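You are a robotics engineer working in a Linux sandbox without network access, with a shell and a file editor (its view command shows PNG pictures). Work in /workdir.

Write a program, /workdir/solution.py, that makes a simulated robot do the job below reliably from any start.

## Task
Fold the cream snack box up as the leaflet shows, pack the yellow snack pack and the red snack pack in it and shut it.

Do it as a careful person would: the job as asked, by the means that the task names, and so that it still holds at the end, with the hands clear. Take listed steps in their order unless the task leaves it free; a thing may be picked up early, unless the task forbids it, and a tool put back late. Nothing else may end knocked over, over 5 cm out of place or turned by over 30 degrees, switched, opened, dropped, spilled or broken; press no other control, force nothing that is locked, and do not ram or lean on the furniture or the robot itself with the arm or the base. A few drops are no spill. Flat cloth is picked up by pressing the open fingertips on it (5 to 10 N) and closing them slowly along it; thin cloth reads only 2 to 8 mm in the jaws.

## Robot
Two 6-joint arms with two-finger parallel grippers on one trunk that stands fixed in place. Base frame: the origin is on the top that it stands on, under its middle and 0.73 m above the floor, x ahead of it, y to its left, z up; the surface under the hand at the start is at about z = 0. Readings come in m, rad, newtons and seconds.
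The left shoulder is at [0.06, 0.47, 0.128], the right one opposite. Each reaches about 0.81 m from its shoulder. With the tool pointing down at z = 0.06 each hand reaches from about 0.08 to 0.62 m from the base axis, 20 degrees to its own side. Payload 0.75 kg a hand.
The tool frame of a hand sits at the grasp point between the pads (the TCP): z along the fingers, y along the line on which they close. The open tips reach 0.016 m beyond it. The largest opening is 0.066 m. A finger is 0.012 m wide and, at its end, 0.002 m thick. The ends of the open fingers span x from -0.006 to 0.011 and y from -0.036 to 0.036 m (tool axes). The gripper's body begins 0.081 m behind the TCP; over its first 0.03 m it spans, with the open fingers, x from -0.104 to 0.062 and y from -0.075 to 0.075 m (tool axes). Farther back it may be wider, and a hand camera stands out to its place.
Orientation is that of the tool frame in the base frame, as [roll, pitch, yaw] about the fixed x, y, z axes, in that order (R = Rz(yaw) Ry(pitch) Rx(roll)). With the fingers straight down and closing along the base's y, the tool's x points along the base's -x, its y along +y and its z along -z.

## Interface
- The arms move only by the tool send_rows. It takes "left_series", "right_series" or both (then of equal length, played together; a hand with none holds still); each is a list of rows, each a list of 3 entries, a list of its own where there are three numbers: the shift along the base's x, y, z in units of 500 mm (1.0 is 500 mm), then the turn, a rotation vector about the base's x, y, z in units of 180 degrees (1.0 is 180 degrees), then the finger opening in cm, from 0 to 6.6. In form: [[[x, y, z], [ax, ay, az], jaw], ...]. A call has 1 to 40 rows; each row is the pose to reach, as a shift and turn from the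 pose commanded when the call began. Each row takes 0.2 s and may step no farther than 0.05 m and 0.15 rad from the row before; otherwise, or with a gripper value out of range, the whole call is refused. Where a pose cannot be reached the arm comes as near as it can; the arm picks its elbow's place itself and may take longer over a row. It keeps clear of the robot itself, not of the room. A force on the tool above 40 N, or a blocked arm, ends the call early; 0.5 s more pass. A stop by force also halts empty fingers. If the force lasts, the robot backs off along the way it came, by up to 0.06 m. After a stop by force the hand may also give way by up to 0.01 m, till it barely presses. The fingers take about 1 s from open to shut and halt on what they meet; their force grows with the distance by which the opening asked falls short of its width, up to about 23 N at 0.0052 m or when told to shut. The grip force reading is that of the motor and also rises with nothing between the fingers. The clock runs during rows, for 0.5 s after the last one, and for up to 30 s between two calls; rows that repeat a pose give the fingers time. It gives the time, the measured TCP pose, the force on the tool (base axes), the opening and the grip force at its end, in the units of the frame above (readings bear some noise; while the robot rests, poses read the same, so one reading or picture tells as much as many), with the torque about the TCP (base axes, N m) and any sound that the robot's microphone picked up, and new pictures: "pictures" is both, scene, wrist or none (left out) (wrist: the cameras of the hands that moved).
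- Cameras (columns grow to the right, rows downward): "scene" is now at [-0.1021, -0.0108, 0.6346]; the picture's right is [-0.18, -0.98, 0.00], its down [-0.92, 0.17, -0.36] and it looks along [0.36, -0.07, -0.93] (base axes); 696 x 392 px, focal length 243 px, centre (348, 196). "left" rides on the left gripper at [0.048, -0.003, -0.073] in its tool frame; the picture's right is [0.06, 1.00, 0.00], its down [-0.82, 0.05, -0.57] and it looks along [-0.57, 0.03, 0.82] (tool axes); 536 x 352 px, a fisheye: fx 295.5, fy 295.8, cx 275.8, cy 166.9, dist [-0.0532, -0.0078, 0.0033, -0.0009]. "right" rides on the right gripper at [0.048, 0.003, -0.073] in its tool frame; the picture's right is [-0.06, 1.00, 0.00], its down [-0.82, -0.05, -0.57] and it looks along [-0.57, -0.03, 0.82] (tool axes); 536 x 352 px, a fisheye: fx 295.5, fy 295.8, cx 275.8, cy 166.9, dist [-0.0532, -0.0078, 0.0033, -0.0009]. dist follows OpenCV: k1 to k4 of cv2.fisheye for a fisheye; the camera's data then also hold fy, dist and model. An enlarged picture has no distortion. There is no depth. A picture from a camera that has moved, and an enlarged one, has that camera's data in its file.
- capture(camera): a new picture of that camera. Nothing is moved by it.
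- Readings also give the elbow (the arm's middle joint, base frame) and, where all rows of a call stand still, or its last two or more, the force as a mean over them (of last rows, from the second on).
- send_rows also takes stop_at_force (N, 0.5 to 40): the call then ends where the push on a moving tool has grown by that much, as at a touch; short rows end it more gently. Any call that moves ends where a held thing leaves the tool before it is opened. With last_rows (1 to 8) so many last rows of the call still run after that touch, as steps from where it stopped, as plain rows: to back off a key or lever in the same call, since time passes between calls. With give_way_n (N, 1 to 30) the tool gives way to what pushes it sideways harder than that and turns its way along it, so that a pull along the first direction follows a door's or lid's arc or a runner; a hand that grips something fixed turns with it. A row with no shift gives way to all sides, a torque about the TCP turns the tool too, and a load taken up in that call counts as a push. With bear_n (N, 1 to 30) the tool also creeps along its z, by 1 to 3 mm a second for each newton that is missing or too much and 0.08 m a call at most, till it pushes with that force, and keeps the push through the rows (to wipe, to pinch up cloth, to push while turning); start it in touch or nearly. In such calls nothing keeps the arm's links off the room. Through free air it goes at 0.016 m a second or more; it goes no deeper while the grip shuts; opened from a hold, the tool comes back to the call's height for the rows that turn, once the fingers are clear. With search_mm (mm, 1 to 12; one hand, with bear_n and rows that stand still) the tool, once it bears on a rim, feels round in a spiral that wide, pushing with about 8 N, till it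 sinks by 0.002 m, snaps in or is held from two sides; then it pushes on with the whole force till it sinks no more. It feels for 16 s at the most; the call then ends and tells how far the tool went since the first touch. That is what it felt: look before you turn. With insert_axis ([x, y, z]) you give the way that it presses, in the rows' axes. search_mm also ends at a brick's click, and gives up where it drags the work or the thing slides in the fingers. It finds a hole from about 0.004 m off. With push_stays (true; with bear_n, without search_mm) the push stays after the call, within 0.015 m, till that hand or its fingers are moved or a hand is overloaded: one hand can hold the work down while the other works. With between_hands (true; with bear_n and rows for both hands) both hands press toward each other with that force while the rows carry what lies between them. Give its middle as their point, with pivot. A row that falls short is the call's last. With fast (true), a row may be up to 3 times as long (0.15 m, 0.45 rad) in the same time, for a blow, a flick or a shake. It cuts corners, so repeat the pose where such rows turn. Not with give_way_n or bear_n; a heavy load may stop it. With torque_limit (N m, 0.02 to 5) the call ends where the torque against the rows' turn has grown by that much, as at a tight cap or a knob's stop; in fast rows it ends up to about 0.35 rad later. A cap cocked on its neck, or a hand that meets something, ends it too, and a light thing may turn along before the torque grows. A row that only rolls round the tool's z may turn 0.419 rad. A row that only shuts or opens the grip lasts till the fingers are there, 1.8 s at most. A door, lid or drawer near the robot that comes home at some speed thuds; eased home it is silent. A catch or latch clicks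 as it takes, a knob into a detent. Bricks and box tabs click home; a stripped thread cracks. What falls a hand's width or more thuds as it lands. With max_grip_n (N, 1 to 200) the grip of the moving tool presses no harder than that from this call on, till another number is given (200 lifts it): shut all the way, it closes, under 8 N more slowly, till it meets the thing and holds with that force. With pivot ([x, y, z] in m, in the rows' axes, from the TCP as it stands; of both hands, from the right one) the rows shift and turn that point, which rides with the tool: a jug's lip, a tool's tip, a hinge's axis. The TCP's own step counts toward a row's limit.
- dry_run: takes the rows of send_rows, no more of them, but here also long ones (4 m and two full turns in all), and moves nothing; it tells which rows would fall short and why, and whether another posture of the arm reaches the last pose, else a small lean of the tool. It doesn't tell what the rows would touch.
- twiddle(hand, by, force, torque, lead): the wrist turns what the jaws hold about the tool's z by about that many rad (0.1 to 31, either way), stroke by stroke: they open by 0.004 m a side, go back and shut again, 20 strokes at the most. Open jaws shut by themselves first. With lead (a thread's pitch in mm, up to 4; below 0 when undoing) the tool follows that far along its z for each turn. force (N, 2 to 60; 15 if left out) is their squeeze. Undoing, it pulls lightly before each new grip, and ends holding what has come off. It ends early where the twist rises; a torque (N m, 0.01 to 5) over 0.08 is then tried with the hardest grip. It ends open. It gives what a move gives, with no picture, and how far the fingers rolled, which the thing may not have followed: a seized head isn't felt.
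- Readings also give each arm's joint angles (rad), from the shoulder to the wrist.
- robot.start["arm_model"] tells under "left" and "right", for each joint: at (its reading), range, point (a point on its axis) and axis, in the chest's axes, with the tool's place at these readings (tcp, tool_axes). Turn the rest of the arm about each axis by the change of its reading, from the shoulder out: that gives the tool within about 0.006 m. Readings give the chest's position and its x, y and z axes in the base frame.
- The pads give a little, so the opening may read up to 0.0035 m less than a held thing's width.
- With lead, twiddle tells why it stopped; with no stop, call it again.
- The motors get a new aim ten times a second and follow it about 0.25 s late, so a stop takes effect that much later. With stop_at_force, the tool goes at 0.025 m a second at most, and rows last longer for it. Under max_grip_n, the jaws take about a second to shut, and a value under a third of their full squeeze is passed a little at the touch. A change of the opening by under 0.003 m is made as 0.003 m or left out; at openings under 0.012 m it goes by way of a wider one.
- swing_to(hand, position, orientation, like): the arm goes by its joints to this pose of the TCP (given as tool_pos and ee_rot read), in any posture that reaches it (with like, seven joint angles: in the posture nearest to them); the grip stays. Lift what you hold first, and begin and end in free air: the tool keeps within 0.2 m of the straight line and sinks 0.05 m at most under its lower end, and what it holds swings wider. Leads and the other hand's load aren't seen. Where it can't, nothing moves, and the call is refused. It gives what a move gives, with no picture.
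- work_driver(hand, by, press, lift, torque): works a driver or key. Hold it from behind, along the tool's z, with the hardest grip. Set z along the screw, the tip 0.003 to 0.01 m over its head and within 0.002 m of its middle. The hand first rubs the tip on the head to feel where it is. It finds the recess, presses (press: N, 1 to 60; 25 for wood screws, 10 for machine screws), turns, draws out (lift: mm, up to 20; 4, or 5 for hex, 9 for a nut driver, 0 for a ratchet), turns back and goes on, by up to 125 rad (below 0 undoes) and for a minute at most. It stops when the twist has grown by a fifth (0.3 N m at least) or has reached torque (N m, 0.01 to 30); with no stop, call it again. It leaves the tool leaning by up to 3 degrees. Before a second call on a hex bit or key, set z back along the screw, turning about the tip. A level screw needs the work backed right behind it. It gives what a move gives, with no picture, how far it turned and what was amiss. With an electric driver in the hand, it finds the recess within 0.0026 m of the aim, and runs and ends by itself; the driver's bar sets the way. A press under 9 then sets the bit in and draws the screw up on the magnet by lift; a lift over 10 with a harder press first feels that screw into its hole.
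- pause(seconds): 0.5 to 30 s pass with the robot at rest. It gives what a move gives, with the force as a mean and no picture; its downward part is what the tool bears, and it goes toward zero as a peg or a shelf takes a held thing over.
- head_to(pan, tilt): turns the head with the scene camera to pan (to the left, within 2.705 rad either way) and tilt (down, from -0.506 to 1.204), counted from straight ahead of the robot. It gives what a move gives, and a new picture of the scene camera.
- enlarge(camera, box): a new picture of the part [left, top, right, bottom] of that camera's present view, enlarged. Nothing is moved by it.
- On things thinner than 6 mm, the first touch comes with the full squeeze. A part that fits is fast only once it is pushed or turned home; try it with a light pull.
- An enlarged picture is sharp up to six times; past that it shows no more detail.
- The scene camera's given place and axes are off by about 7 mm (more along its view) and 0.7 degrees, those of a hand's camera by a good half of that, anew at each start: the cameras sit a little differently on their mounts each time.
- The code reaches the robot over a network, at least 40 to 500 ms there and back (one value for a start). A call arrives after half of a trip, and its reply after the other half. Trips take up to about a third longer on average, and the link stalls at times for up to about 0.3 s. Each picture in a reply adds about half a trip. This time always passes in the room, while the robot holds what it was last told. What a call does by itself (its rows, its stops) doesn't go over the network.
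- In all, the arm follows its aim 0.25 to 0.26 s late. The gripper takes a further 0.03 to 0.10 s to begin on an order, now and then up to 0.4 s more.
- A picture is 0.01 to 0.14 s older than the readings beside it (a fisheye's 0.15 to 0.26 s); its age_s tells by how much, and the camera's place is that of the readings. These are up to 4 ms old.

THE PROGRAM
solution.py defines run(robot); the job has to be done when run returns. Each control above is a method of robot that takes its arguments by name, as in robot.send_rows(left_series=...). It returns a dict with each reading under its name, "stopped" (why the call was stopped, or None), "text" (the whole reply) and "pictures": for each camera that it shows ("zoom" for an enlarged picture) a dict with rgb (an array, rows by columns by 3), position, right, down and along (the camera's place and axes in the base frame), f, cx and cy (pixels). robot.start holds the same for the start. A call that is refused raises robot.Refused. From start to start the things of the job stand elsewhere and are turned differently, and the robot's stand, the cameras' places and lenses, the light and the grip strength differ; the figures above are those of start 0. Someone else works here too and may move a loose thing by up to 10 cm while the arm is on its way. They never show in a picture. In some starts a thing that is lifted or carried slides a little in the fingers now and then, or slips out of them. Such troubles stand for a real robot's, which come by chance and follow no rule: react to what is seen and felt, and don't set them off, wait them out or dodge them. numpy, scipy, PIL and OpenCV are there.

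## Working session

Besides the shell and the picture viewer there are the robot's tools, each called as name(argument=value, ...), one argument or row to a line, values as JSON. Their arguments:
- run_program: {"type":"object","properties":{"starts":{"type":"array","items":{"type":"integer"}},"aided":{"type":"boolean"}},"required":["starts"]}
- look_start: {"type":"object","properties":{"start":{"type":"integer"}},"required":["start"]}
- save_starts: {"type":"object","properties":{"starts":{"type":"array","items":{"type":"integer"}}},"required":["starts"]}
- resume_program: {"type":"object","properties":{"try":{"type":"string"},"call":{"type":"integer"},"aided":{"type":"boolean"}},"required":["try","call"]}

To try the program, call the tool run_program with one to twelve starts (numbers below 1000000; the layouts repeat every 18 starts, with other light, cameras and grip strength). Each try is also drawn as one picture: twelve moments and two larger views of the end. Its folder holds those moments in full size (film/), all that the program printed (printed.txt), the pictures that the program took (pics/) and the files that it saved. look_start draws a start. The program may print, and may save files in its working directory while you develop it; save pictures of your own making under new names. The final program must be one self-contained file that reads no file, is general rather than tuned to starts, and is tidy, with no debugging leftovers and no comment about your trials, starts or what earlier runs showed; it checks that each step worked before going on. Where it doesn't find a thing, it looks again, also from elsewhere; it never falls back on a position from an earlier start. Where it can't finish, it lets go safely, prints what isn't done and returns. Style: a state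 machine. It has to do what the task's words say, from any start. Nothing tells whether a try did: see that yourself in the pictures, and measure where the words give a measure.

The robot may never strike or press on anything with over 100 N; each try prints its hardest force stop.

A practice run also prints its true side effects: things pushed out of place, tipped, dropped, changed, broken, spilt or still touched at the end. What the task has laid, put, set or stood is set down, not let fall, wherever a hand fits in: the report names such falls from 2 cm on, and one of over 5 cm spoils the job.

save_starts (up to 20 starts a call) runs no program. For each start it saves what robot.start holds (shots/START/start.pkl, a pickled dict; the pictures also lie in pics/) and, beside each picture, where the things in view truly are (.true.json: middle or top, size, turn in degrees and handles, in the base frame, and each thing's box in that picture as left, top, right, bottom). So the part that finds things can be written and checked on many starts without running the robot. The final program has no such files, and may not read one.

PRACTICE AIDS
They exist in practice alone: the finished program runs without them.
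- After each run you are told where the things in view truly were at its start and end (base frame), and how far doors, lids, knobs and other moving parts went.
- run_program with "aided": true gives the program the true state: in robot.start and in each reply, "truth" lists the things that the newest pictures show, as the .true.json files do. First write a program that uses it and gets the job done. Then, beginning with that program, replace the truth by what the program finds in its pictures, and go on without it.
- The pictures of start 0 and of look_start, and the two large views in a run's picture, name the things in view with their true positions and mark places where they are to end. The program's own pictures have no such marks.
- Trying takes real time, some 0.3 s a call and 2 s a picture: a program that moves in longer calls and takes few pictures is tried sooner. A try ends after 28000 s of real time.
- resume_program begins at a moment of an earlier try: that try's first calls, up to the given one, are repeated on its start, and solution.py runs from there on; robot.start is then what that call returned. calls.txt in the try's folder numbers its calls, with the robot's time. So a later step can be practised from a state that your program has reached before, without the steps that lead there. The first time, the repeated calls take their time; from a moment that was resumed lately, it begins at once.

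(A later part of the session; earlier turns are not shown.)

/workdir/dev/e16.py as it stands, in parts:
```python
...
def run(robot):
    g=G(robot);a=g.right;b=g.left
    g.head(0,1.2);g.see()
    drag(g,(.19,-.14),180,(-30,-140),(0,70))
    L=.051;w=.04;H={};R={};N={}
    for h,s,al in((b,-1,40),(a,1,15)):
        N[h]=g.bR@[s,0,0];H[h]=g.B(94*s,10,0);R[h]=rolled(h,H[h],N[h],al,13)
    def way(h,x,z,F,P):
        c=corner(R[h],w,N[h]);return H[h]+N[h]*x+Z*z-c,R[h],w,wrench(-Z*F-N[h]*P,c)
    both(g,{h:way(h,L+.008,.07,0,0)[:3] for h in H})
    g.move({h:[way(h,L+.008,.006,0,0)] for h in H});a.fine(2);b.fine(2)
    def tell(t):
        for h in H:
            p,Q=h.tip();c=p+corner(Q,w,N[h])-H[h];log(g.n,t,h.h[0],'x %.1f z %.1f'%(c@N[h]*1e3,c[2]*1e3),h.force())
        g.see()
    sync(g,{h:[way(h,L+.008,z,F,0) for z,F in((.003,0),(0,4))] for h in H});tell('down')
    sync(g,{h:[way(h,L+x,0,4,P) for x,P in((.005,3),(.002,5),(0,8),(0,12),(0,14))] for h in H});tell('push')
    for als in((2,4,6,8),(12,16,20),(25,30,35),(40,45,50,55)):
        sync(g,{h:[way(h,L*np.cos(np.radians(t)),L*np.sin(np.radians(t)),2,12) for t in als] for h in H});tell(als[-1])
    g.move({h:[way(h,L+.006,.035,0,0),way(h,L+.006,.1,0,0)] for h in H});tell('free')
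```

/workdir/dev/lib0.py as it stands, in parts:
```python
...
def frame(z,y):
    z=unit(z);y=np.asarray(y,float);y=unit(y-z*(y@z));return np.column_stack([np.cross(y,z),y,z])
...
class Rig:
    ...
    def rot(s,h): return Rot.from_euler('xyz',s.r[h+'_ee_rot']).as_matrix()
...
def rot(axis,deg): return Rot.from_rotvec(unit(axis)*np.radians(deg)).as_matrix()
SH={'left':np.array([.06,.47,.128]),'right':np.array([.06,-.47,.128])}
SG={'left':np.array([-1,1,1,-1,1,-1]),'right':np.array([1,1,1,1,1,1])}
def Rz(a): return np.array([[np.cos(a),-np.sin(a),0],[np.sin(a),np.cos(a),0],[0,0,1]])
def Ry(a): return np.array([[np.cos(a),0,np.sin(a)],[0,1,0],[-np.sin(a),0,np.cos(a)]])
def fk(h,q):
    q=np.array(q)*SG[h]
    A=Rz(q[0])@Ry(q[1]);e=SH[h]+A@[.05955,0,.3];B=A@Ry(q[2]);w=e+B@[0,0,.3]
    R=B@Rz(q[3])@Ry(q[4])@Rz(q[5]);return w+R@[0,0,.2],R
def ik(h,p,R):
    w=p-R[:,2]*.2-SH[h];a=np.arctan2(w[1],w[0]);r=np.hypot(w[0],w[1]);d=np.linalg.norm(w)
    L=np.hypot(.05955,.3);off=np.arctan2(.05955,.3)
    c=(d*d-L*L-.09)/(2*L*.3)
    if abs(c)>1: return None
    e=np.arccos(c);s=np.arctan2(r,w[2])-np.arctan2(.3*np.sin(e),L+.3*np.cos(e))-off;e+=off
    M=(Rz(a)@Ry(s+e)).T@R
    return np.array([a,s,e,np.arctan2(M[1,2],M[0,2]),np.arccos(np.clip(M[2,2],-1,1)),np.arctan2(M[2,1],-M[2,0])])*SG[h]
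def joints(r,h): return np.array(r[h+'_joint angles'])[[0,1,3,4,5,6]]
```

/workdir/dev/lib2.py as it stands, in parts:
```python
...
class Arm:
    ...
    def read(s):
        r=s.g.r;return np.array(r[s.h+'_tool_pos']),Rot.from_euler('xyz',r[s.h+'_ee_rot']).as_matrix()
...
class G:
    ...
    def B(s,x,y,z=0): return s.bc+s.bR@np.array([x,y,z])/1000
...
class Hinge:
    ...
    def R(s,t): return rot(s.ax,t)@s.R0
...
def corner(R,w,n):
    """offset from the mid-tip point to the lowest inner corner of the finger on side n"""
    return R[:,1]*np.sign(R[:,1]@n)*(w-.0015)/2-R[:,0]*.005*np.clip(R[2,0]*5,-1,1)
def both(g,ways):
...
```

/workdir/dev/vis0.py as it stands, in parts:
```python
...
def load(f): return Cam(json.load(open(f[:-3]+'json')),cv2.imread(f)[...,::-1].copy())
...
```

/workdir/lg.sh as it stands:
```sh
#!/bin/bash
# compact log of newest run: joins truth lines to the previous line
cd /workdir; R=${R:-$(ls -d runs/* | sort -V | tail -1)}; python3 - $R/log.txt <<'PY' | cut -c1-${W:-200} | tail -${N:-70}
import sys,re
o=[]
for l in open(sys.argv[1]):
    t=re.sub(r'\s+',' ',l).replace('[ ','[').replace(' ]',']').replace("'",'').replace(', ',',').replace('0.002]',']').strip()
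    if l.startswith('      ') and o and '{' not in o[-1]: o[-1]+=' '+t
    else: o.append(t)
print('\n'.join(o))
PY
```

run_program(
  starts=[6],
  aided=true,
)

```text
start 6: the program ran to its end; ended at 32 s after 30 calls; force stops 1, the hardest at 49 N; side effects: none; picture: runs/029_start6/film.png
truly, at the start (base frame, m): cream snack box middle [0.135, -0.14, 0.002], turned -180.0 degrees; yellow snack pack middle [0.164, 0.227, 0.02], turned -94.0 degrees; cream snack box inside top [0.135, -0.142, 0.003], turned -180.0 degrees; red snack pack middle [0.16, 0.133, 0.02], turned -90.0 degrees; box leaflet middle [0.461, -0.215, 0.133], turned -86.0 degrees; cream snack box left side middle [0.255, -0.139, 0.002], turned to 0.0 degrees (shut 90.0, open 0.0); cream snack box left back ear middle [0.255, -0.251, 0.002], turned to 0.0 degrees (shut 90.0, open 0.0); cream snack box left front ear middle [0.254, -0.027, 0.002], turned to -0.0 degrees (shut 90.0, open 0.0); small board middle [0.162, 0.18, 0.005], turned -92.0 degrees; cream snack box back wall middle [0.135, -0.252, 0.002], turned to -0.0 degrees (shut 90.0, open 0.0); cream snack box front wall middle [0.135, -0.028, 0.002], turned to -0.0 degrees (shut 90.0, open 0.0); cream snack box inner wall middle [0.134, 0.03, 0.002], turned to -0.0 degrees (shut 90.0, open 0.0); cream snack box left lid wing middle [0.245, -0.362, 0.002], turned to 0.0 degrees (shut 90.0, open 0.0); cream snack box wall top middle [0.135, 0.001, 0.002], turned to -0.0 degrees (shut 90.0, open 0.0); cream snack box lid middle [0.136, -0.359, 0.002], turned to 0.0 degrees (shut 90.0, open 0.0); cream snack box right side middle [0.015, -0.14, 0.002], turned to 0.0 degrees (shut 90.0, open 0.0)
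truly, at the end (base frame, m): cream snack box middle [0.14, -0.144, 0.002], turned -176.0 degrees; yellow snack pack middle [0.164, 0.227, 0.02], turned -94.0 degrees; cream snack box inside top [0.14, -0.145, 0.003], turned -176.0 degrees; red snack pack middle [0.16, 0.133, 0.02], turned -90.0 degrees; cream snack box right side middle [0.021, -0.153, 0.002], turned to 0.0 degrees (shut 90.0, open 0.0); cream snack box left side middle [0.259, -0.134, 0.002], turned to 0.1 degrees (shut 90.0, open 0.0); cream snack box right back ear middle [0.03, -0.264, 0.002], turned to 1.0 degrees (shut 90.0, open 0.0); cream snack box left back ear middle [0.268, -0.246, 0.002], turned to 0.1 degrees (shut 90.0, open 0.0); box leaflet middle [0.461, -0.215, 0.133], turned -86.0 degrees; cream snack box right front ear middle [0.012, -0.041, 0.002], turned to 0.1 degrees (shut 90.0, open 0.0); cream snack box left front ear middle [0.25, -0.022, 0.002], turned to 0.0 degrees (shut 90.0, open 0.0); cream snack box back wall middle [0.149, -0.256, 0.002], turned to -0.0 degrees (shut 90.0, open 0.0); cream snack box front wall middle [0.131, -0.032, 0.002], turned to 0.0 degrees (shut 90.0, open 0.0); cream snack box wall top middle [0.129, -0.003, 0.002], turned to -0.2 degrees (shut 90.0, open 0.0); cream snack box inner wall middle [0.127, 0.025, 0.002], turned to 0.2 degrees (shut 90.0, open 0.0); cream snack box right lid wing middle [0.048, -0.374, 0.002], turned to 0.0 degrees (shut 90.0, open 0.0)
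truly, parts that move: cream snack box left side turns from 90 (shut) to 0 (open) degrees: 0 at the start, 0 to 0.1 on the way, 0.1 at the end; cream snack box left back ear turns from 90 (shut) to 0 (open) degrees: 0 at the start, 0 to 0.1 on the way, 0.1 at the end; cream snack box left front ear turns from 90 (shut) to 0 (open) degrees: -0 at the start, -0 to -0 on the way, 0 at the end; cream snack box back wall turns from 90 (shut) to 0 (open) degrees: -0 at the start, -0 to 0.1 on the way, -0 at the end; cream snack box front wall turns from 90 (shut) to 0 (open) degrees: -0 at the start, -0.1 to 0.3 on the way, 0 at the end; cream snack box inner wall turns from 90 (shut) to 0 (open) degrees: -0 at the start, -0 to 0.5 on the way, 0.2 at the end; cream snack box left lid wing turns from 90 (shut) to 0 (open) degrees: 0 at the start, 0 to 0.1 on the way, 0.1 at the end; cream snack box wall top turns from 90 (shut) to 0 (open) degrees: -0 at the start, -0.4 to -0 on the way, -0.2 at the end
```

```bash
cd /workdir; ./lg.sh; tail -5 $(ls -d runs/* | sort -V | tail -1)/printed.txt
```

```text
{} [([0.135,-0.14,],-180.0,0)]
7 press r tip [132.8 -214.1 3.7] e [-2.2 -4.1 -1.3] [-0.6 0.6 0.3] F [-2.5,-3.5,18.9] w 0.0 G 18.5
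7 press l tip [164. 2.5 4.8] e [-1. 2.5 -0.2] [0.3 0.1 -0.] F [0.0,5.8,17.1] w 0.0 G 17.7
8 drag r tip [176.5 -214.5 3.7] e [-13.5 -4.5 -1.3] [-1.2 1.6 1.3] F [-11.8,-10.4,24.8] w 0.0 G 18.1
8 drag l tip [206.2 2.3 4.3] e [-13.8 2.3 -0.7] [1.1 0.8 -1.3] F [-6.0,10.6,18.8] w 0.0 G 18.0 {} [([0.18,-0.141,],-179.0,0)]
!! stopped in row 2 (right hand): the force on the tool passed its limit at 49 N (the readings are from after the stop); the commanded pose is now the measured one []
17 down l x 59.5 z 11.7 [-1.2 3.5 3.2]
17 down r x 60.6 z 11.8 [-2. -0.6 4.6] {right back ear: 1.2} [([0.18,-0.139,],-180.0,0)]
19 push l x 40.9 z 11.8 [7.5 0. 8.9]
19 push r x 58.0 z 11.5 [-13.7 -13.8 31.2] {right back ear: 1.2} [([0.181,-0.138,],-180.0,0)]
21 8 l x 36.7 z 10.9 [5.2 1. 4.7]
21 8 r x 42.2 z 11.4 [-4.3 -0.2 4.6] {right back ear: 1.2} [([0.181,-0.138,],-180.0,0)]
23 20 l x 9.7 z 10.9 [3.3 -3. 1.1]
23 20 r x 33.5 z 14.6 [0.1 0. -1.9] {right back ear: 1.0} [([0.152,-0.142,],-177.0,0)]
25 35 l x -1.4 z 10.9 [2.4 -3. -0.3]
25 35 r x 27.7 z 25.6 [-0.5 0.4 -1.2] {right back ear: 1.0} [([0.14,-0.144,],-176.0,0)]
27 55 l x -14.6 z 25.4 [1.5 -4.3 -0.8]
27 55 r x 14.0 z 38.6 [-0.6 0.1 -1.2] {right back ear: 1.0} [([0.14,-0.144,],-176.0,0)]
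29 free l x 64.3 z 90.9 [0.4 0. -1.5]
29 free r x 57.5 z 97.9 [-0.3 -0.8 -2.] {right back ear: 1.0} [([0.14,-0.144,],-176.0,0)]
```

```bash
cd /workdir; python3 - <<'E'
s=open('dev/e16.py').read()
s=s.replace("L=.051;w=.04;","L=.051;w=0;").replace("al,13)","al,-10)")
open('dev/e16.py','w').write(s)
s=open('dev/lib2.py').read()
s=s.replace("return R[:,1]*np.sign(R[:,1]@n)*(w-.0015)/2-","return R[:,1]*np.sign(R[:,1]@n)*((w-.0015)/2 if w else -.002)-")
open('dev/lib2.py','w').write(s)
E
cat dev/lib0.py dev/lib2.py dev/e16.py > solution.py
```

```text
(no output)
```

run_program(
  starts=[6],
  aided=true,
)

```text
start 6: the program ran to its end; ended at 32 s after 30 calls; force stops 0; side effects: order box right dust is still touched; order box right side is still touched; order box right front ear is still touched; picture: runs/030_start6/film.png
truly, at the start (base frame, m): cream snack box middle [0.135, -0.14, 0.002], turned -180.0 degrees; yellow snack pack middle [0.164, 0.227, 0.02], turned -94.0 degrees; cream snack box inside top [0.135, -0.142, 0.003], turned -180.0 degrees; red snack pack middle [0.16, 0.133, 0.02], turned -90.0 degrees; box leaflet middle [0.461, -0.215, 0.133], turned -86.0 degrees; cream snack box left side middle [0.255, -0.139, 0.002], turned to 0.0 degrees (shut 90.0, open 0.0); cream snack box left back ear middle [0.255, -0.251, 0.002], turned to 0.0 degrees (shut 90.0, open 0.0); cream snack box left front ear middle [0.254, -0.027, 0.002], turned to -0.0 degrees (shut 90.0, open 0.0); small board middle [0.162, 0.18, 0.005], turned -92.0 degrees; cream snack box back wall middle [0.135, -0.252, 0.002], turned to -0.0 degrees (shut 90.0, open 0.0); cream snack box front wall middle [0.135, -0.028, 0.002], turned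 to -0.0 degrees (shut 90.0, open 0.0); cream snack box inner wall middle [0.134, 0.03, 0.002], turned to -0.0 degrees (shut 90.0, open 0.0); cream snack box left lid wing middle [0.245, -0.362, 0.002], turned to 0.0 degrees (shut 90.0, open 0.0); cream snack box wall top middle [0.135, 0.001, 0.002], turned to -0.0 degrees (shut 90.0, open 0.0); cream snack box lid middle [0.136, -0.359, 0.002], turned to 0.0 degrees (shut 90.0, open 0.0); cream snack box right side middle [0.015, -0.14, 0.002], turned to 0.0 degrees (shut 90.0, open 0.0)
truly, at the end (base frame, m): cream snack box middle [0.171, -0.121, 0.086], turned -170.0 degrees; yellow snack pack middle [0.164, 0.227, 0.02], turned -94.0 degrees; cream snack box inside top [0.171, -0.123, 0.088], turned -170.0 degrees; red snack pack middle [0.16, 0.133, 0.02], turned -90.0 degrees; cream snack box right side middle [0.054, -0.14, 0.092], turned to 12.2 degrees (shut 90.0, open 0.0); cream snack box left side middle [0.289, -0.101, 0.087], turned to 1.2 degrees (shut 90.0, open 0.0); cream snack box left back ear middle [0.307, -0.21, 0.103], turned to 0.0 degrees (shut 90.0, open 0.0); cream snack box right back ear middle [0.072, -0.249, 0.108], turned to 0.1 degrees (shut 90.0, open 0.0); cream snack box right front ear middle [0.033, -0.053, 0.052], turned to -68.2 degrees (shut 90.0, open 0.0); box leaflet middle [0.488, -0.22, 0.133], turned -91.0 degrees; cream snack box left front ear middle [0.27, 0.009, 0.071], turned to 1.2 degrees (shut 90.0, open 0.0); cream snack box back wall middle [0.19, -0.23, 0.091], turned to -24.5 degrees (shut 90.0, open 0.0); cream snack box left lid wing middle [0.314, -0.312, 0.049], turned to 0.1 degrees (shut 90.0, open 0.0); cream snack box front wall middle [0.152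, -0.012, 0.07], turned to 0.4 degrees (shut 90.0, open 0.0); cream snack box wall top middle [0.148, 0.017, 0.067], turned to 0.2 degrees (shut 90.0, open 0.0); cream snack box right lid wing middle [0.099, -0.348, 0.047], turned to -5.9 degrees (shut 90.0, open 0.0)
truly, parts that move: cream snack box left side turns from 90 (shut) to 0 (open) degrees: 0 at the start, 0 to 3.7 on the way, 1.2 at the end; cream snack box left back ear turns from 90 (shut) to 0 (open) degrees: 0 at the start, 0 to 0.1 on the way, 0 at the end; cream snack box left front ear turns from 90 (shut) to 0 (open) degrees: -0 at the start, -0 to 1.2 on the way, 1.2 at the end; cream snack box back wall turns from 90 (shut) to 0 (open) degrees: -0 at the start, -24.5 to 0.1 on the way, -24.5 at the end; cream snack box front wall turns from 90 (shut) to 0 (open) degrees: -0 at the start, -0.1 to 0.4 on the way, 0.4 at the end; cream snack box inner wall turns from 90 (shut) to 0 (open) degrees: -0 at the start, -0 to 0.5 on the way, 0.4 at the end; cream snack box left lid wing turns from 90 (shut) to 0 (open) degrees: 0 at the start, 0 to 0.1 on the way, 0.1 at the end; cream snack box wall top turns from 90 (shut) to 0 (open) degrees: -0 at the start, -0.4 to 0.2 on the way, 0.2 at the end
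```

```bash
cd /workdir; N=19 ./lg.sh; tail -5 $(ls -d runs/* | sort -V | tail -1)/printed.txt
```

```text
{} [([0.135,-0.14,],-180.0,0)]
7 press r tip [133.7 -212.6 3.7] e [-1.3 -2.6 -1.3] [-0.6 0.4 0.1] F [-1.2,-3.9,18.7] w 0.0 G 18.5
7 press l tip [163.5 2.3 4.8] e [-1.5 2.3 -0.2] [-0. -0. -0.1] F [0.0,2.4,15.0] w 0.0 G 17.7
8 drag r tip [176.1 -213.2 3.7] e [-13.9 -3.2 -1.3] [-1.4 1.5 1.1] F [-12.4,-10.1,26.2] w 0.0 G 18.1
8 drag l tip [204.7 1.7 4.2] e [-15.3 1.7 -0.8] [0.9 0.8 -1.5] F [-6.6,11.0,19.6] w 0.0 G 18.0 {} [([0.179,-0.141,],-180.0,0)]
17 down l x 58.3 z -0.7 [-0.4 0.4 9.6]
17 down r x 58.9 z 0.1 [0.2 -3.1 9.4] {} [([0.179,-0.141,],-180.0,0)]
19 push l x 52.7 z -0.2 [13.4 -2.1 7.3]
19 push r x 44.2 z 0.4 [-6.7 1.7 2.] {} [([0.184,-0.142,],-180.0,0)]
21 8 l x 51.6 z 0.1 [7.7 3.1 -0.4]
21 8 r x 45.5 z 5.3 [-7.9 -0.6 -2.2] {} [([0.183,-0.142,0.004],-179.0,1)]
23 20 l x 50.6 z -0.1 [12.6 -4.9 -0.8]
23 20 r x 45.7 z 16.0 [-9.9 -0.3 -2.1] {} [([0.182,-0.141,0.009],-178.0,3)]
25 35 l x 50.8 z 8.5 [14.5 -2.9 -1.2]
25 35 r x 45.8 z 27.5 [-12.2 0.4 -2.2] {left side: 0.8,right front ear: -2.0,back wall: -1.5} [([0.182,-0.14,0.019],-178.0,4)]
27 55 l x 56.9 z 22.9 [18.3 -3.2 -2.6]
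27 55 r x 39.2 z 39.9 [-16.1 -1. -2.9] {left side: 3.7,right side: 2.3,right front ear: -11.0,back wall: -4.3} [([0.188,-0.137,0.03],-177.0,4)]
29 free l x 60.1 z 89.6 [-0.7 0.9 -1.]
29 free r x 52.3 z 97.2 [1.2 -1.7 -5.3] {right side: 12.2,left side: 1.2,right front ear: -68.1,left front ear: 1.2,back wall: -24.5,right lid wing: -5.9} [([0.171,-0.121,0.086],-170.0,8)]
```

```bash
cd /workdir
cat > dev/e17.py <<'E'
def run(robot):
    rng=np.random.default_rng(2);out=[]
    R0=frame([0,0,-1],[0,1,0]);sent={}
    def swing(h,p,R):
        robot.swing_to(hand=h,position=list(map(float,p)),orientation=Rot.from_matrix(R).as_euler('xyz').tolist());sent[h]=(np.array(p),R)
    def go(h,q):
        q0=ik(h,*sent[h]);n=int(np.abs(q-q0).max()/.055)+1
        P=[fk(h,q0+(q-q0)*(i+1)/n) for i in range(n)]
        for k in range(0,n,40):
            r=robot.send_rows(**{h+'_series':[[((p-sent[h][0])/.5).tolist(),(Rot.from_matrix(R@sent[h][1].T).as_rotvec()/np.pi).tolist(),6.6] for p,R in P[k:k+40]]});sent[h]=P[k:k+40][-1]
        out.append((h,q0,q,joints(r,h),np.array(r[h+'_ft_force']),np.array(r[h+'_wrist_torque']),r['stopped'],'short' in r['text'] or 'reach' in r['text']))
    for h,o in(('left','right'),('right','left')):
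        sg=1 if h=='left' else -1
        swing(o,[.25,-sg*.5,.35],R0);swing(h,[.22,sg*.2,.2],R0)
        for r,tilt in((.25,0),(.35,20),(.45,-10),(.5,0),(.56,15),(.62,30),(.68,42),(.45,45)):
            az=-sg*np.radians(74)
            p=SH[h]*[1,1,0]+Rz(az)@[r,0,.1];R=Rz(az)@rot([1,0,0],rng.uniform(-25,25))@Ry(-np.radians(tilt))@R0@Rz(rng.uniform(-1,1))
            q=ik(h,p,R);go(h,q)
            for i in range(6):
                s=rng.choice([-1,1],6)*np.radians(1.8) if i%2==0 else -s
                go(h,q+s)
            go(h,q);r=robot.pause(seconds=3);out.append((h,q,q,joints(r,h),np.array(r[h+'_ft_force']),np.array(r[h+'_wrist_torque']),None,False))
            for i in range(8): go(h,q+np.radians(.3)*(i+1)*np.sign(s))
    pickle.dump(out,open('id.pkl','wb'))
E
cat dev/lib0.py dev/e17.py > solution.py
```

```text
(no output)
```

run_program(
  starts=[6,24],
)

```text
start 6: the program ran to its end; ended at 323 s after 276 calls; force stops 0; side effects: none; picture: runs/031_start6/film.png
truly, at the start (base frame, m): cream snack box middle [0.135, -0.14, 0.002], turned -180.0 degrees; yellow snack pack middle [0.164, 0.227, 0.02], turned -94.0 degrees; cream snack box inside top [0.135, -0.142, 0.003], turned -180.0 degrees; red snack pack middle [0.16, 0.133, 0.02], turned -90.0 degrees; box leaflet middle [0.461, -0.215, 0.133], turned -86.0 degrees; cream snack box left side middle [0.255, -0.139, 0.002], turned to 0.0 degrees (shut 90.0, open 0.0); cream snack box left back ear middle [0.255, -0.251, 0.002], turned to 0.0 degrees (shut 90.0, open 0.0); cream snack box left front ear middle [0.254, -0.027, 0.002], turned to -0.0 degrees (shut 90.0, open 0.0); small board middle [0.162, 0.18, 0.005], turned -92.0 degrees; cream snack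 box back wall middle [0.135, -0.252, 0.002], turned to -0.0 degrees (shut 90.0, open 0.0); cream snack box front wall middle [0.135, -0.028, 0.002], turned to -0.0 degrees (shut 90.0, open 0.0); cream snack box inner wall middle [0.134, 0.03, 0.002], turned to -0.0 degrees (shut 90.0, open 0.0); cream snack box left lid wing middle [0.245, -0.362, 0.002], turned to 0.0 degrees (shut 90.0, open 0.0); cream snack box wall top middle [0.135, 0.001, 0.002], turned to -0.0 degrees (shut 90.0, open 0.0); cream snack box lid middle [0.136, -0.359, 0.002], turned to 0.0 degrees (shut 90.0, open 0.0); cream snack box right side middle [0.015, -0.14, 0.002], turned to 0.0 degrees (shut 90.0, open 0.0)
truly, at the end (base frame, m): cream snack box middle [0.135, -0.14, 0.002], turned -180.0 degrees; yellow snack pack middle [0.164, 0.227, 0.02], turned -94.0 degrees; cream snack box inside top [0.135, -0.142, 0.003], turned -180.0 degrees; red snack pack middle [0.16, 0.133, 0.02], turned -90.0 degrees; cream snack box front wall middle [0.135, -0.028, 0.002], turned to -0.0 degrees (shut 90.0, open 0.0); cream snack box left front ear middle [0.254, -0.027, 0.002], turned to -0.0 degrees (shut 90.0, open 0.0); cream snack box wall top middle [0.135, 0.001, 0.002], turned to -0.0 degrees (shut 90.0, open 0.0); cream snack box inner wall middle [0.134, 0.03, 0.002], turned to -0.0 degrees (shut 90.0, open 0.0); cream snack box left side middle [0.255, -0.139, 0.002], turned to 0.0 degrees (shut 90.0, open 0.0); cream snack box right front ear middle [0.015, -0.028, 0.002], turned to -0.0 degrees (shut 90.0, open 0.0); cream snack box right side middle [0.015, -0.14, 0.002], turned to 0.0 degrees (shut 90.0, open 0.0); cream snack box back wall middle [0.135, -0.252, 0.002], turned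 to -0.0 degrees (shut 90.0, open 0.0); cream snack box left back ear middle [0.255, -0.251, 0.002], turned to 0.0 degrees (shut 90.0, open 0.0); small board middle [0.162, 0.18, 0.005], turned -92.0 degrees; cream snack box right back ear middle [0.016, -0.252, 0.002], turned to 0.0 degrees (shut 90.0, open 0.0); box leaflet middle [0.461, -0.215, 0.133], turned -86.0 degrees
truly, parts that move: cream snack box left side turns from 90 (shut) to 0 (open) degrees: 0 at the start, 0 to 0 on the way, 0 at the end; cream snack box left back ear turns from 90 (shut) to 0 (open) degrees: 0 at the start, 0 to 0 on the way, 0 at the end; cream snack box left front ear turns from 90 (shut) to 0 (open) degrees: -0 at the start, -0 to -0 on the way, -0 at the end; cream snack box back wall turns from 90 (shut) to 0 (open) degrees: -0 at the start, -0 to -0 on the way, -0 at the end; cream snack box front wall turns from 90 (shut) to 0 (open) degrees: -0 at the start, -0 to -0 on the way, -0 at the end; cream snack box inner wall turns from 90 (shut) to 0 (open) degrees: -0 at the start, -0 to -0 on the way, -0 at the end; cream snack box left lid wing turns from 90 (shut) to 0 (open) degrees: 0 at the start, 0 to 0 on the way, 0 at the end; cream snack box wall top turns from 90 (shut) to 0 (open) degrees: -0 at the start, -0 to -0 on the way, -0 at the end

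start 24: the program ran to its end; ended at 412 s after 276 calls; force stops 0; side effects: none; picture: runs/031_start24/film.png
truly, at the start (base frame, m): cream snack box middle [0.135, -0.14, 0.002], turned -180.0 degrees; yellow snack pack middle [0.164, 0.227, 0.02], turned -94.0 degrees; cream snack box inside top [0.135, -0.142, 0.003], turned -180.0 degrees; red snack pack middle [0.16, 0.133, 0.02], turned -90.0 degrees; box leaflet middle [0.461, -0.215, 0.133], turned -86.0 degrees; cream snack box left side middle [0.255, -0.139, 0.002], turned to 0.0 degrees (shut 90.0, open 0.0); cream snack box left back ear middle [0.255, -0.251, 0.002], turned to 0.0 degrees (shut 90.0, open 0.0); cream snack box left front ear middle [0.254, -0.027, 0.002], turned to -0.0 degrees (shut 90.0, open 0.0); cream snack box back wall middle [0.135, -0.252, 0.002], turned to -0.0 degrees (shut 90.0, open 0.0); small board middle [0.162, 0.18, 0.005], turned -92.0 degrees; cream snack box front wall middle [0.135, -0.028, 0.002], turned to -0.0 degrees (shut 90.0, open 0.0); cream snack box left lid wing middle [0.245, -0.362, 0.002], turned to 0.0 degrees (shut 90.0, open 0.0); cream snack box wall top middle [0.135, 0.001, 0.002], turned to -0.0 degrees (shut 90.0, open 0.0); cream snack box inner wall middle [0.134, 0.03, 0.002], turned to -0.0 degrees (shut 90.0, open 0.0); cream snack box lid middle [0.136, -0.359, 0.002], turned to 0.0 degrees (shut 90.0, open 0.0); cream snack box right side middle [0.015, -0.14, 0.002], turned to 0.0 degrees (shut 90.0, open 0.0)
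truly, at the end (base frame, m): cream snack box middle [0.135, -0.14, 0.002], turned -180.0 degrees; yellow snack pack middle [0.164, 0.227, 0.02], turned -94.0 degrees; cream snack box inside top [0.135, -0.142, 0.003], turned -180.0 degrees; red snack pack middle [0.16, 0.133, 0.02], turned -90.0 degrees; cream snack box front wall middle [0.135, -0.028, 0.002], turned to -0.0 degrees (shut 90.0, open 0.0); cream snack box left front ear middle [0.254, -0.027, 0.002], turned to -0.0 degrees (shut 90.0, open 0.0); cream snack box wall top middle [0.135, 0.001, 0.002], turned to -0.0 degrees (shut 90.0, open 0.0); cream snack box inner wall middle [0.134, 0.03, 0.002], turned to -0.0 degrees (shut 90.0, open 0.0); cream snack box left side middle [0.255, -0.139, 0.002], turned to 0.0 degrees (shut 90.0, open 0.0); cream snack box right front ear middle [0.015, -0.028, 0.002], turned to -0.0 degrees (shut 90.0, open 0.0); cream snack box right side middle [0.015, -0.14, 0.002], turned to 0.0 degrees (shut 90.0, open 0.0); cream snack box back wall middle [0.135, -0.252, 0.002], turned to -0.0 degrees (shut 90.0, open 0.0); cream snack box left back ear middle [0.255, -0.251, 0.002], turned to 0.0 degrees (shut 90.0, open 0.0); small board middle [0.162, 0.18, 0.005], turned -92.0 degrees; cream snack box right back ear middle [0.016, -0.252, 0.002], turned to 0.0 degrees (shut 90.0, open 0.0); box leaflet middle [0.461, -0.215, 0.133], turned -86.0 degrees
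truly, parts that move: cream snack box left side turns from 90 (shut) to 0 (open) degrees: 0 at the start, 0 to 0 on the way, 0 at the end; cream snack box left back ear turns from 90 (shut) to 0 (open) degrees: 0 at the start, 0 to 0 on the way, 0 at the end; cream snack box left front ear turns from 90 (shut) to 0 (open) degrees: -0 at the start, -0 to -0 on the way, -0 at the end; cream snack box back wall turns from 90 (shut) to 0 (open) degrees: -0 at the start, -0 to -0 on the way, -0 at the end; cream snack box front wall turns from 90 (shut) to 0 (open) degrees: -0 at the start, -0 to -0 on the way, -0 at the end; cream snack box left lid wing turns from 90 (shut) to 0 (open) degrees: 0 at the start, 0 to 0 on the way, 0 at the end; cream snack box wall top turns from 90 (shut) to 0 (open) degrees: -0 at the start, -0 to -0 on the way, -0 at the end; cream snack box inner wall turns from 90 (shut) to 0 (open) degrees: -0 at the start, -0 to -0 on the way, -0 at the end
```

```bash
cd /workdir/dev; cat > t9.py <<'E'
exec(open('lib0.py').read());np.set_printoptions(precision=2)
def lever(h,q):
    s=q*SG[h];A=Ry(s[1]);e=A@[.05955,0,.3];B=A@Ry(s[2]);w=e+B@[0,0,.3];t=w+B@Rz(s[3])@Ry(s[4])@[0,0,.2]
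    return e[0],w[0],t[0]
for st in (6,24):
  D=pickle.load(open(f'../runs/031_start{st}/id.pkl','rb'))
  for h in SH:
    d=[x for x in D if x[0]==h];print(st,h)
    for k in range(8):
        b=d[k*17:k*17+17];E=np.degrees([x[3]-x[2] for x in b[1:8]]);S=np.sign([x[2]-x[1] for x in b[1:8]])
        up=np.array([E[S[:,j]>0,j].mean() for j in range(6)]);dn=np.array([E[S[:,j]<0,j].mean() for j in range(6)])
        sd=np.array([np.std(E[:,j]-np.where(S[:,j]>0,up[j],dn[j])) for j in range(6)])
        print(np.array(lever(h,b[7][2])),'fr',(dn-up)/2,'sag',((dn+up)/2)[[0,1,2,4]],'sd %.2f'%sd.max(),'creep %.2f'%np.abs(np.degrees(b[8][3]-b[7][3])).max(),any(x[6] or x[7] for x in b))
    if st==6 and h=='left':
        b=d[6*17:7*17];s=np.sign(b[9][2]-b[8][2]);print(np.degrees([(x[3]-b[8][3])*s for x in b[9:]]))
E
python3 t9.py
```

```text
6 left
[-0.01  0.25  0.25] fr [0.46 0.32 0.56 0.14 0.07 0.22] sag [-0.04  0.4   0.68 -0.01] sd 0.40 creep 0.17 False
[0.03 0.29 0.34] fr [0.34 0.33 0.55 0.18 0.06 0.32] sag [0.06 0.71 0.47 0.2 ] sd 0.44 creep 0.11 False
[0.2  0.49 0.45] fr [0.18 0.61 0.52 0.19 0.13 0.36] sag [ 0.07  1.52  0.36 -0.03] sd 0.45 creep 0.40 False
[0.21 0.5  0.5 ] fr [0.2  0.74 0.55 0.22 0.15 0.36] sag [ 0.04  1.24  0.6  -0.06] sd 0.28 creep 0.11 False
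[0.21 0.51 0.56] fr [0.12 0.77 0.34 0.09 0.17 0.44] sag [0.02 1.36 0.51 0.12] sd 0.54 creep 0.40 False
[0.23 0.52 0.61] fr [0.12 0.8  0.46 0.2  0.16 0.26] sag [0.   1.3  0.7  0.28] sd 0.39 creep 0.23 False
[0.25 0.55 0.68] fr [ 0.01  0.63  0.4  -0.01  0.25  0.54] sag [-0.07  1.24  0.96  0.1 ] sd 0.49 creep 0.40 False
[0.08 0.31 0.45] fr [ 0.19  0.47  0.52 -0.25  0.01 -0.03] sag [-0.1   0.96  0.46  0.07] sd 0.49 creep 0.17 False
[[-0.   -0.    0.    0.46  0.11 -0.  ]
 [ 0.11 -0.    0.    0.8   0.11 -0.  ]
 [ 0.52 -0.    0.    0.57  0.8   0.63]
 [ 0.8  -0.    0.23  0.97  1.09  0.8 ]
 [ 1.03 -0.    0.29  1.89  1.09  0.8 ]
 [ 1.32 -0.    0.29  2.18  1.09  0.8 ]
 [ 1.72  0.4   1.2   1.78  2.01  1.6 ]
 [ 1.95  0.74  1.2   2.75  2.12  1.72]]
6 right
[-0.    0.26  0.24] fr [0.18 0.35 0.46 0.16 0.2  0.4 ] sag [-0.12  0.57  0.59 -0.13] sd 0.33 creep 0.17 False
[0.03 0.29 0.35] fr [0.22 0.32 0.55 0.09 0.2  0.35] sag [-0.04  0.86  0.34  0.18] sd 0.29 creep 0.11 False
[0.2  0.49 0.44] fr [0.06 0.6  0.44 0.17 0.14 0.32] sag [-0.05  1.14  0.38 -0.13] sd 0.39 creep 0.23 False
[0.21 0.5  0.5 ] fr [0.15 0.98 0.6  0.18 0.18 0.32] sag [ 0.    1.31  0.68 -0.11] sd 0.72 creep 0.23 False
[0.22 0.51 0.55] fr [ 0.07  0.83  0.27  0.2  -0.04  0.29] sag [0.02 1.21 0.92 0.  ] sd 0.31 creep 0.29 False
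[0.23 0.52 0.62] fr [0.01 0.89 0.36 0.23 0.2  0.38] sag [0.18 1.42 0.4  0.31] sd 0.39 creep 0.40 False
[0.25 0.55 0.68] fr [0.02 0.69 0.51 0.19 0.33 0.13] sag [0.1  1.29 0.61 0.2 ] sd 0.50 creep 0.11 False
[0.08 0.31 0.44] fr [ 0.29  0.58  0.61 -0.09  0.23  0.43] sag [ 0.15  0.84  0.62 -0.09] sd 0.62 creep 0.23 False
24 left
[-0.01  0.25  0.25] fr [0.22 0.33 0.42 0.22 0.14 0.35] sag [ 0.04  0.58  0.48 -0.03] sd 0.24 creep 0.17 False
[0.03 0.29 0.34] fr [0.29 0.38 0.55 0.2  0.13 0.29] sag [0.1  0.89 0.4  0.14] sd 0.37 creep 0.17 False
[0.2  0.49 0.45] fr [0.13 0.54 0.52 0.19 0.08 0.34] sag [ 0.02  1.39  0.49 -0.08] sd 0.41 creep 0.23 False
[0.21 0.5  0.5 ] fr [0.17 0.72 0.48 0.19 0.21 0.25] sag [-0.01  1.11  0.68 -0.08] sd 0.16 creep 0.23 False
[0.21 0.51 0.56] fr [0.12 0.79 0.35 0.17 0.16 0.35] sag [-0.02  1.17  0.94 -0.04] sd 0.48 creep 0.52 False
[0.23 0.52 0.61] fr [0.05 0.83 0.42 0.2  0.02 0.4 ] sag [-0.01  1.45  0.62  0.09] sd 0.28 creep 0.23 False
[0.25 0.55 0.68] fr [ 0.03  0.51  0.58  0.46  0.23 -0.04] sag [-0.04  1.3   0.73  0.12] sd 0.49 creep 0.29 False
[0.08 0.31 0.45] fr [0.29 0.47 0.51 0.63 0.1  0.68] sag [-0.19  0.96  0.44  0.23] sd 0.77 creep 0.74 False
24 right
[-0.    0.26  0.24] fr [0.36 0.32 0.38 0.22 0.3  0.22] sag [0.16 0.66 0.49 0.02] sd 0.33 creep 0.17 False
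[0.03 0.29 0.35] fr [0.13 0.4  0.52 0.1  0.19 0.1 ] sag [0.13 0.65 0.78 0.02] sd 0.32 creep 0.17 False
[0.2  0.49 0.44] fr [0.13 0.62 0.54 0.18 0.13 0.35] sag [-0.05  1.08  0.44 -0.14] sd 0.51 creep 0.11 False
[0.21 0.5  0.5 ] fr [0.06 0.78 0.39 0.26 0.34 0.25] sag [-0.    1.39  0.49  0.02] sd 0.53 creep 0.40 False
[0.22 0.51 0.55] fr [0.02 0.71 0.32 0.22 0.05 0.44] sag [-0.18  1.13  0.95 -0.03] sd 0.34 creep 0.17 False
[0.23 0.52 0.62] fr [0.03 0.74 0.61 0.14 0.07 0.35] sag [ 0.12  1.33  0.99 -0.18] sd 0.39 creep 0.23 False
[0.25 0.55 0.68] fr [0.03 0.62 0.26 0.12 0.2  0.49] sag [-0.    1.31  0.46  0.29] sd 0.46 creep 0.52 False
[0.08 0.31 0.44] fr [0.22 0.61 0.45 0.28 0.19 0.27] sag [ 0.21  0.79  0.5  -0.16] sd 0.58 creep 0.23 False
```

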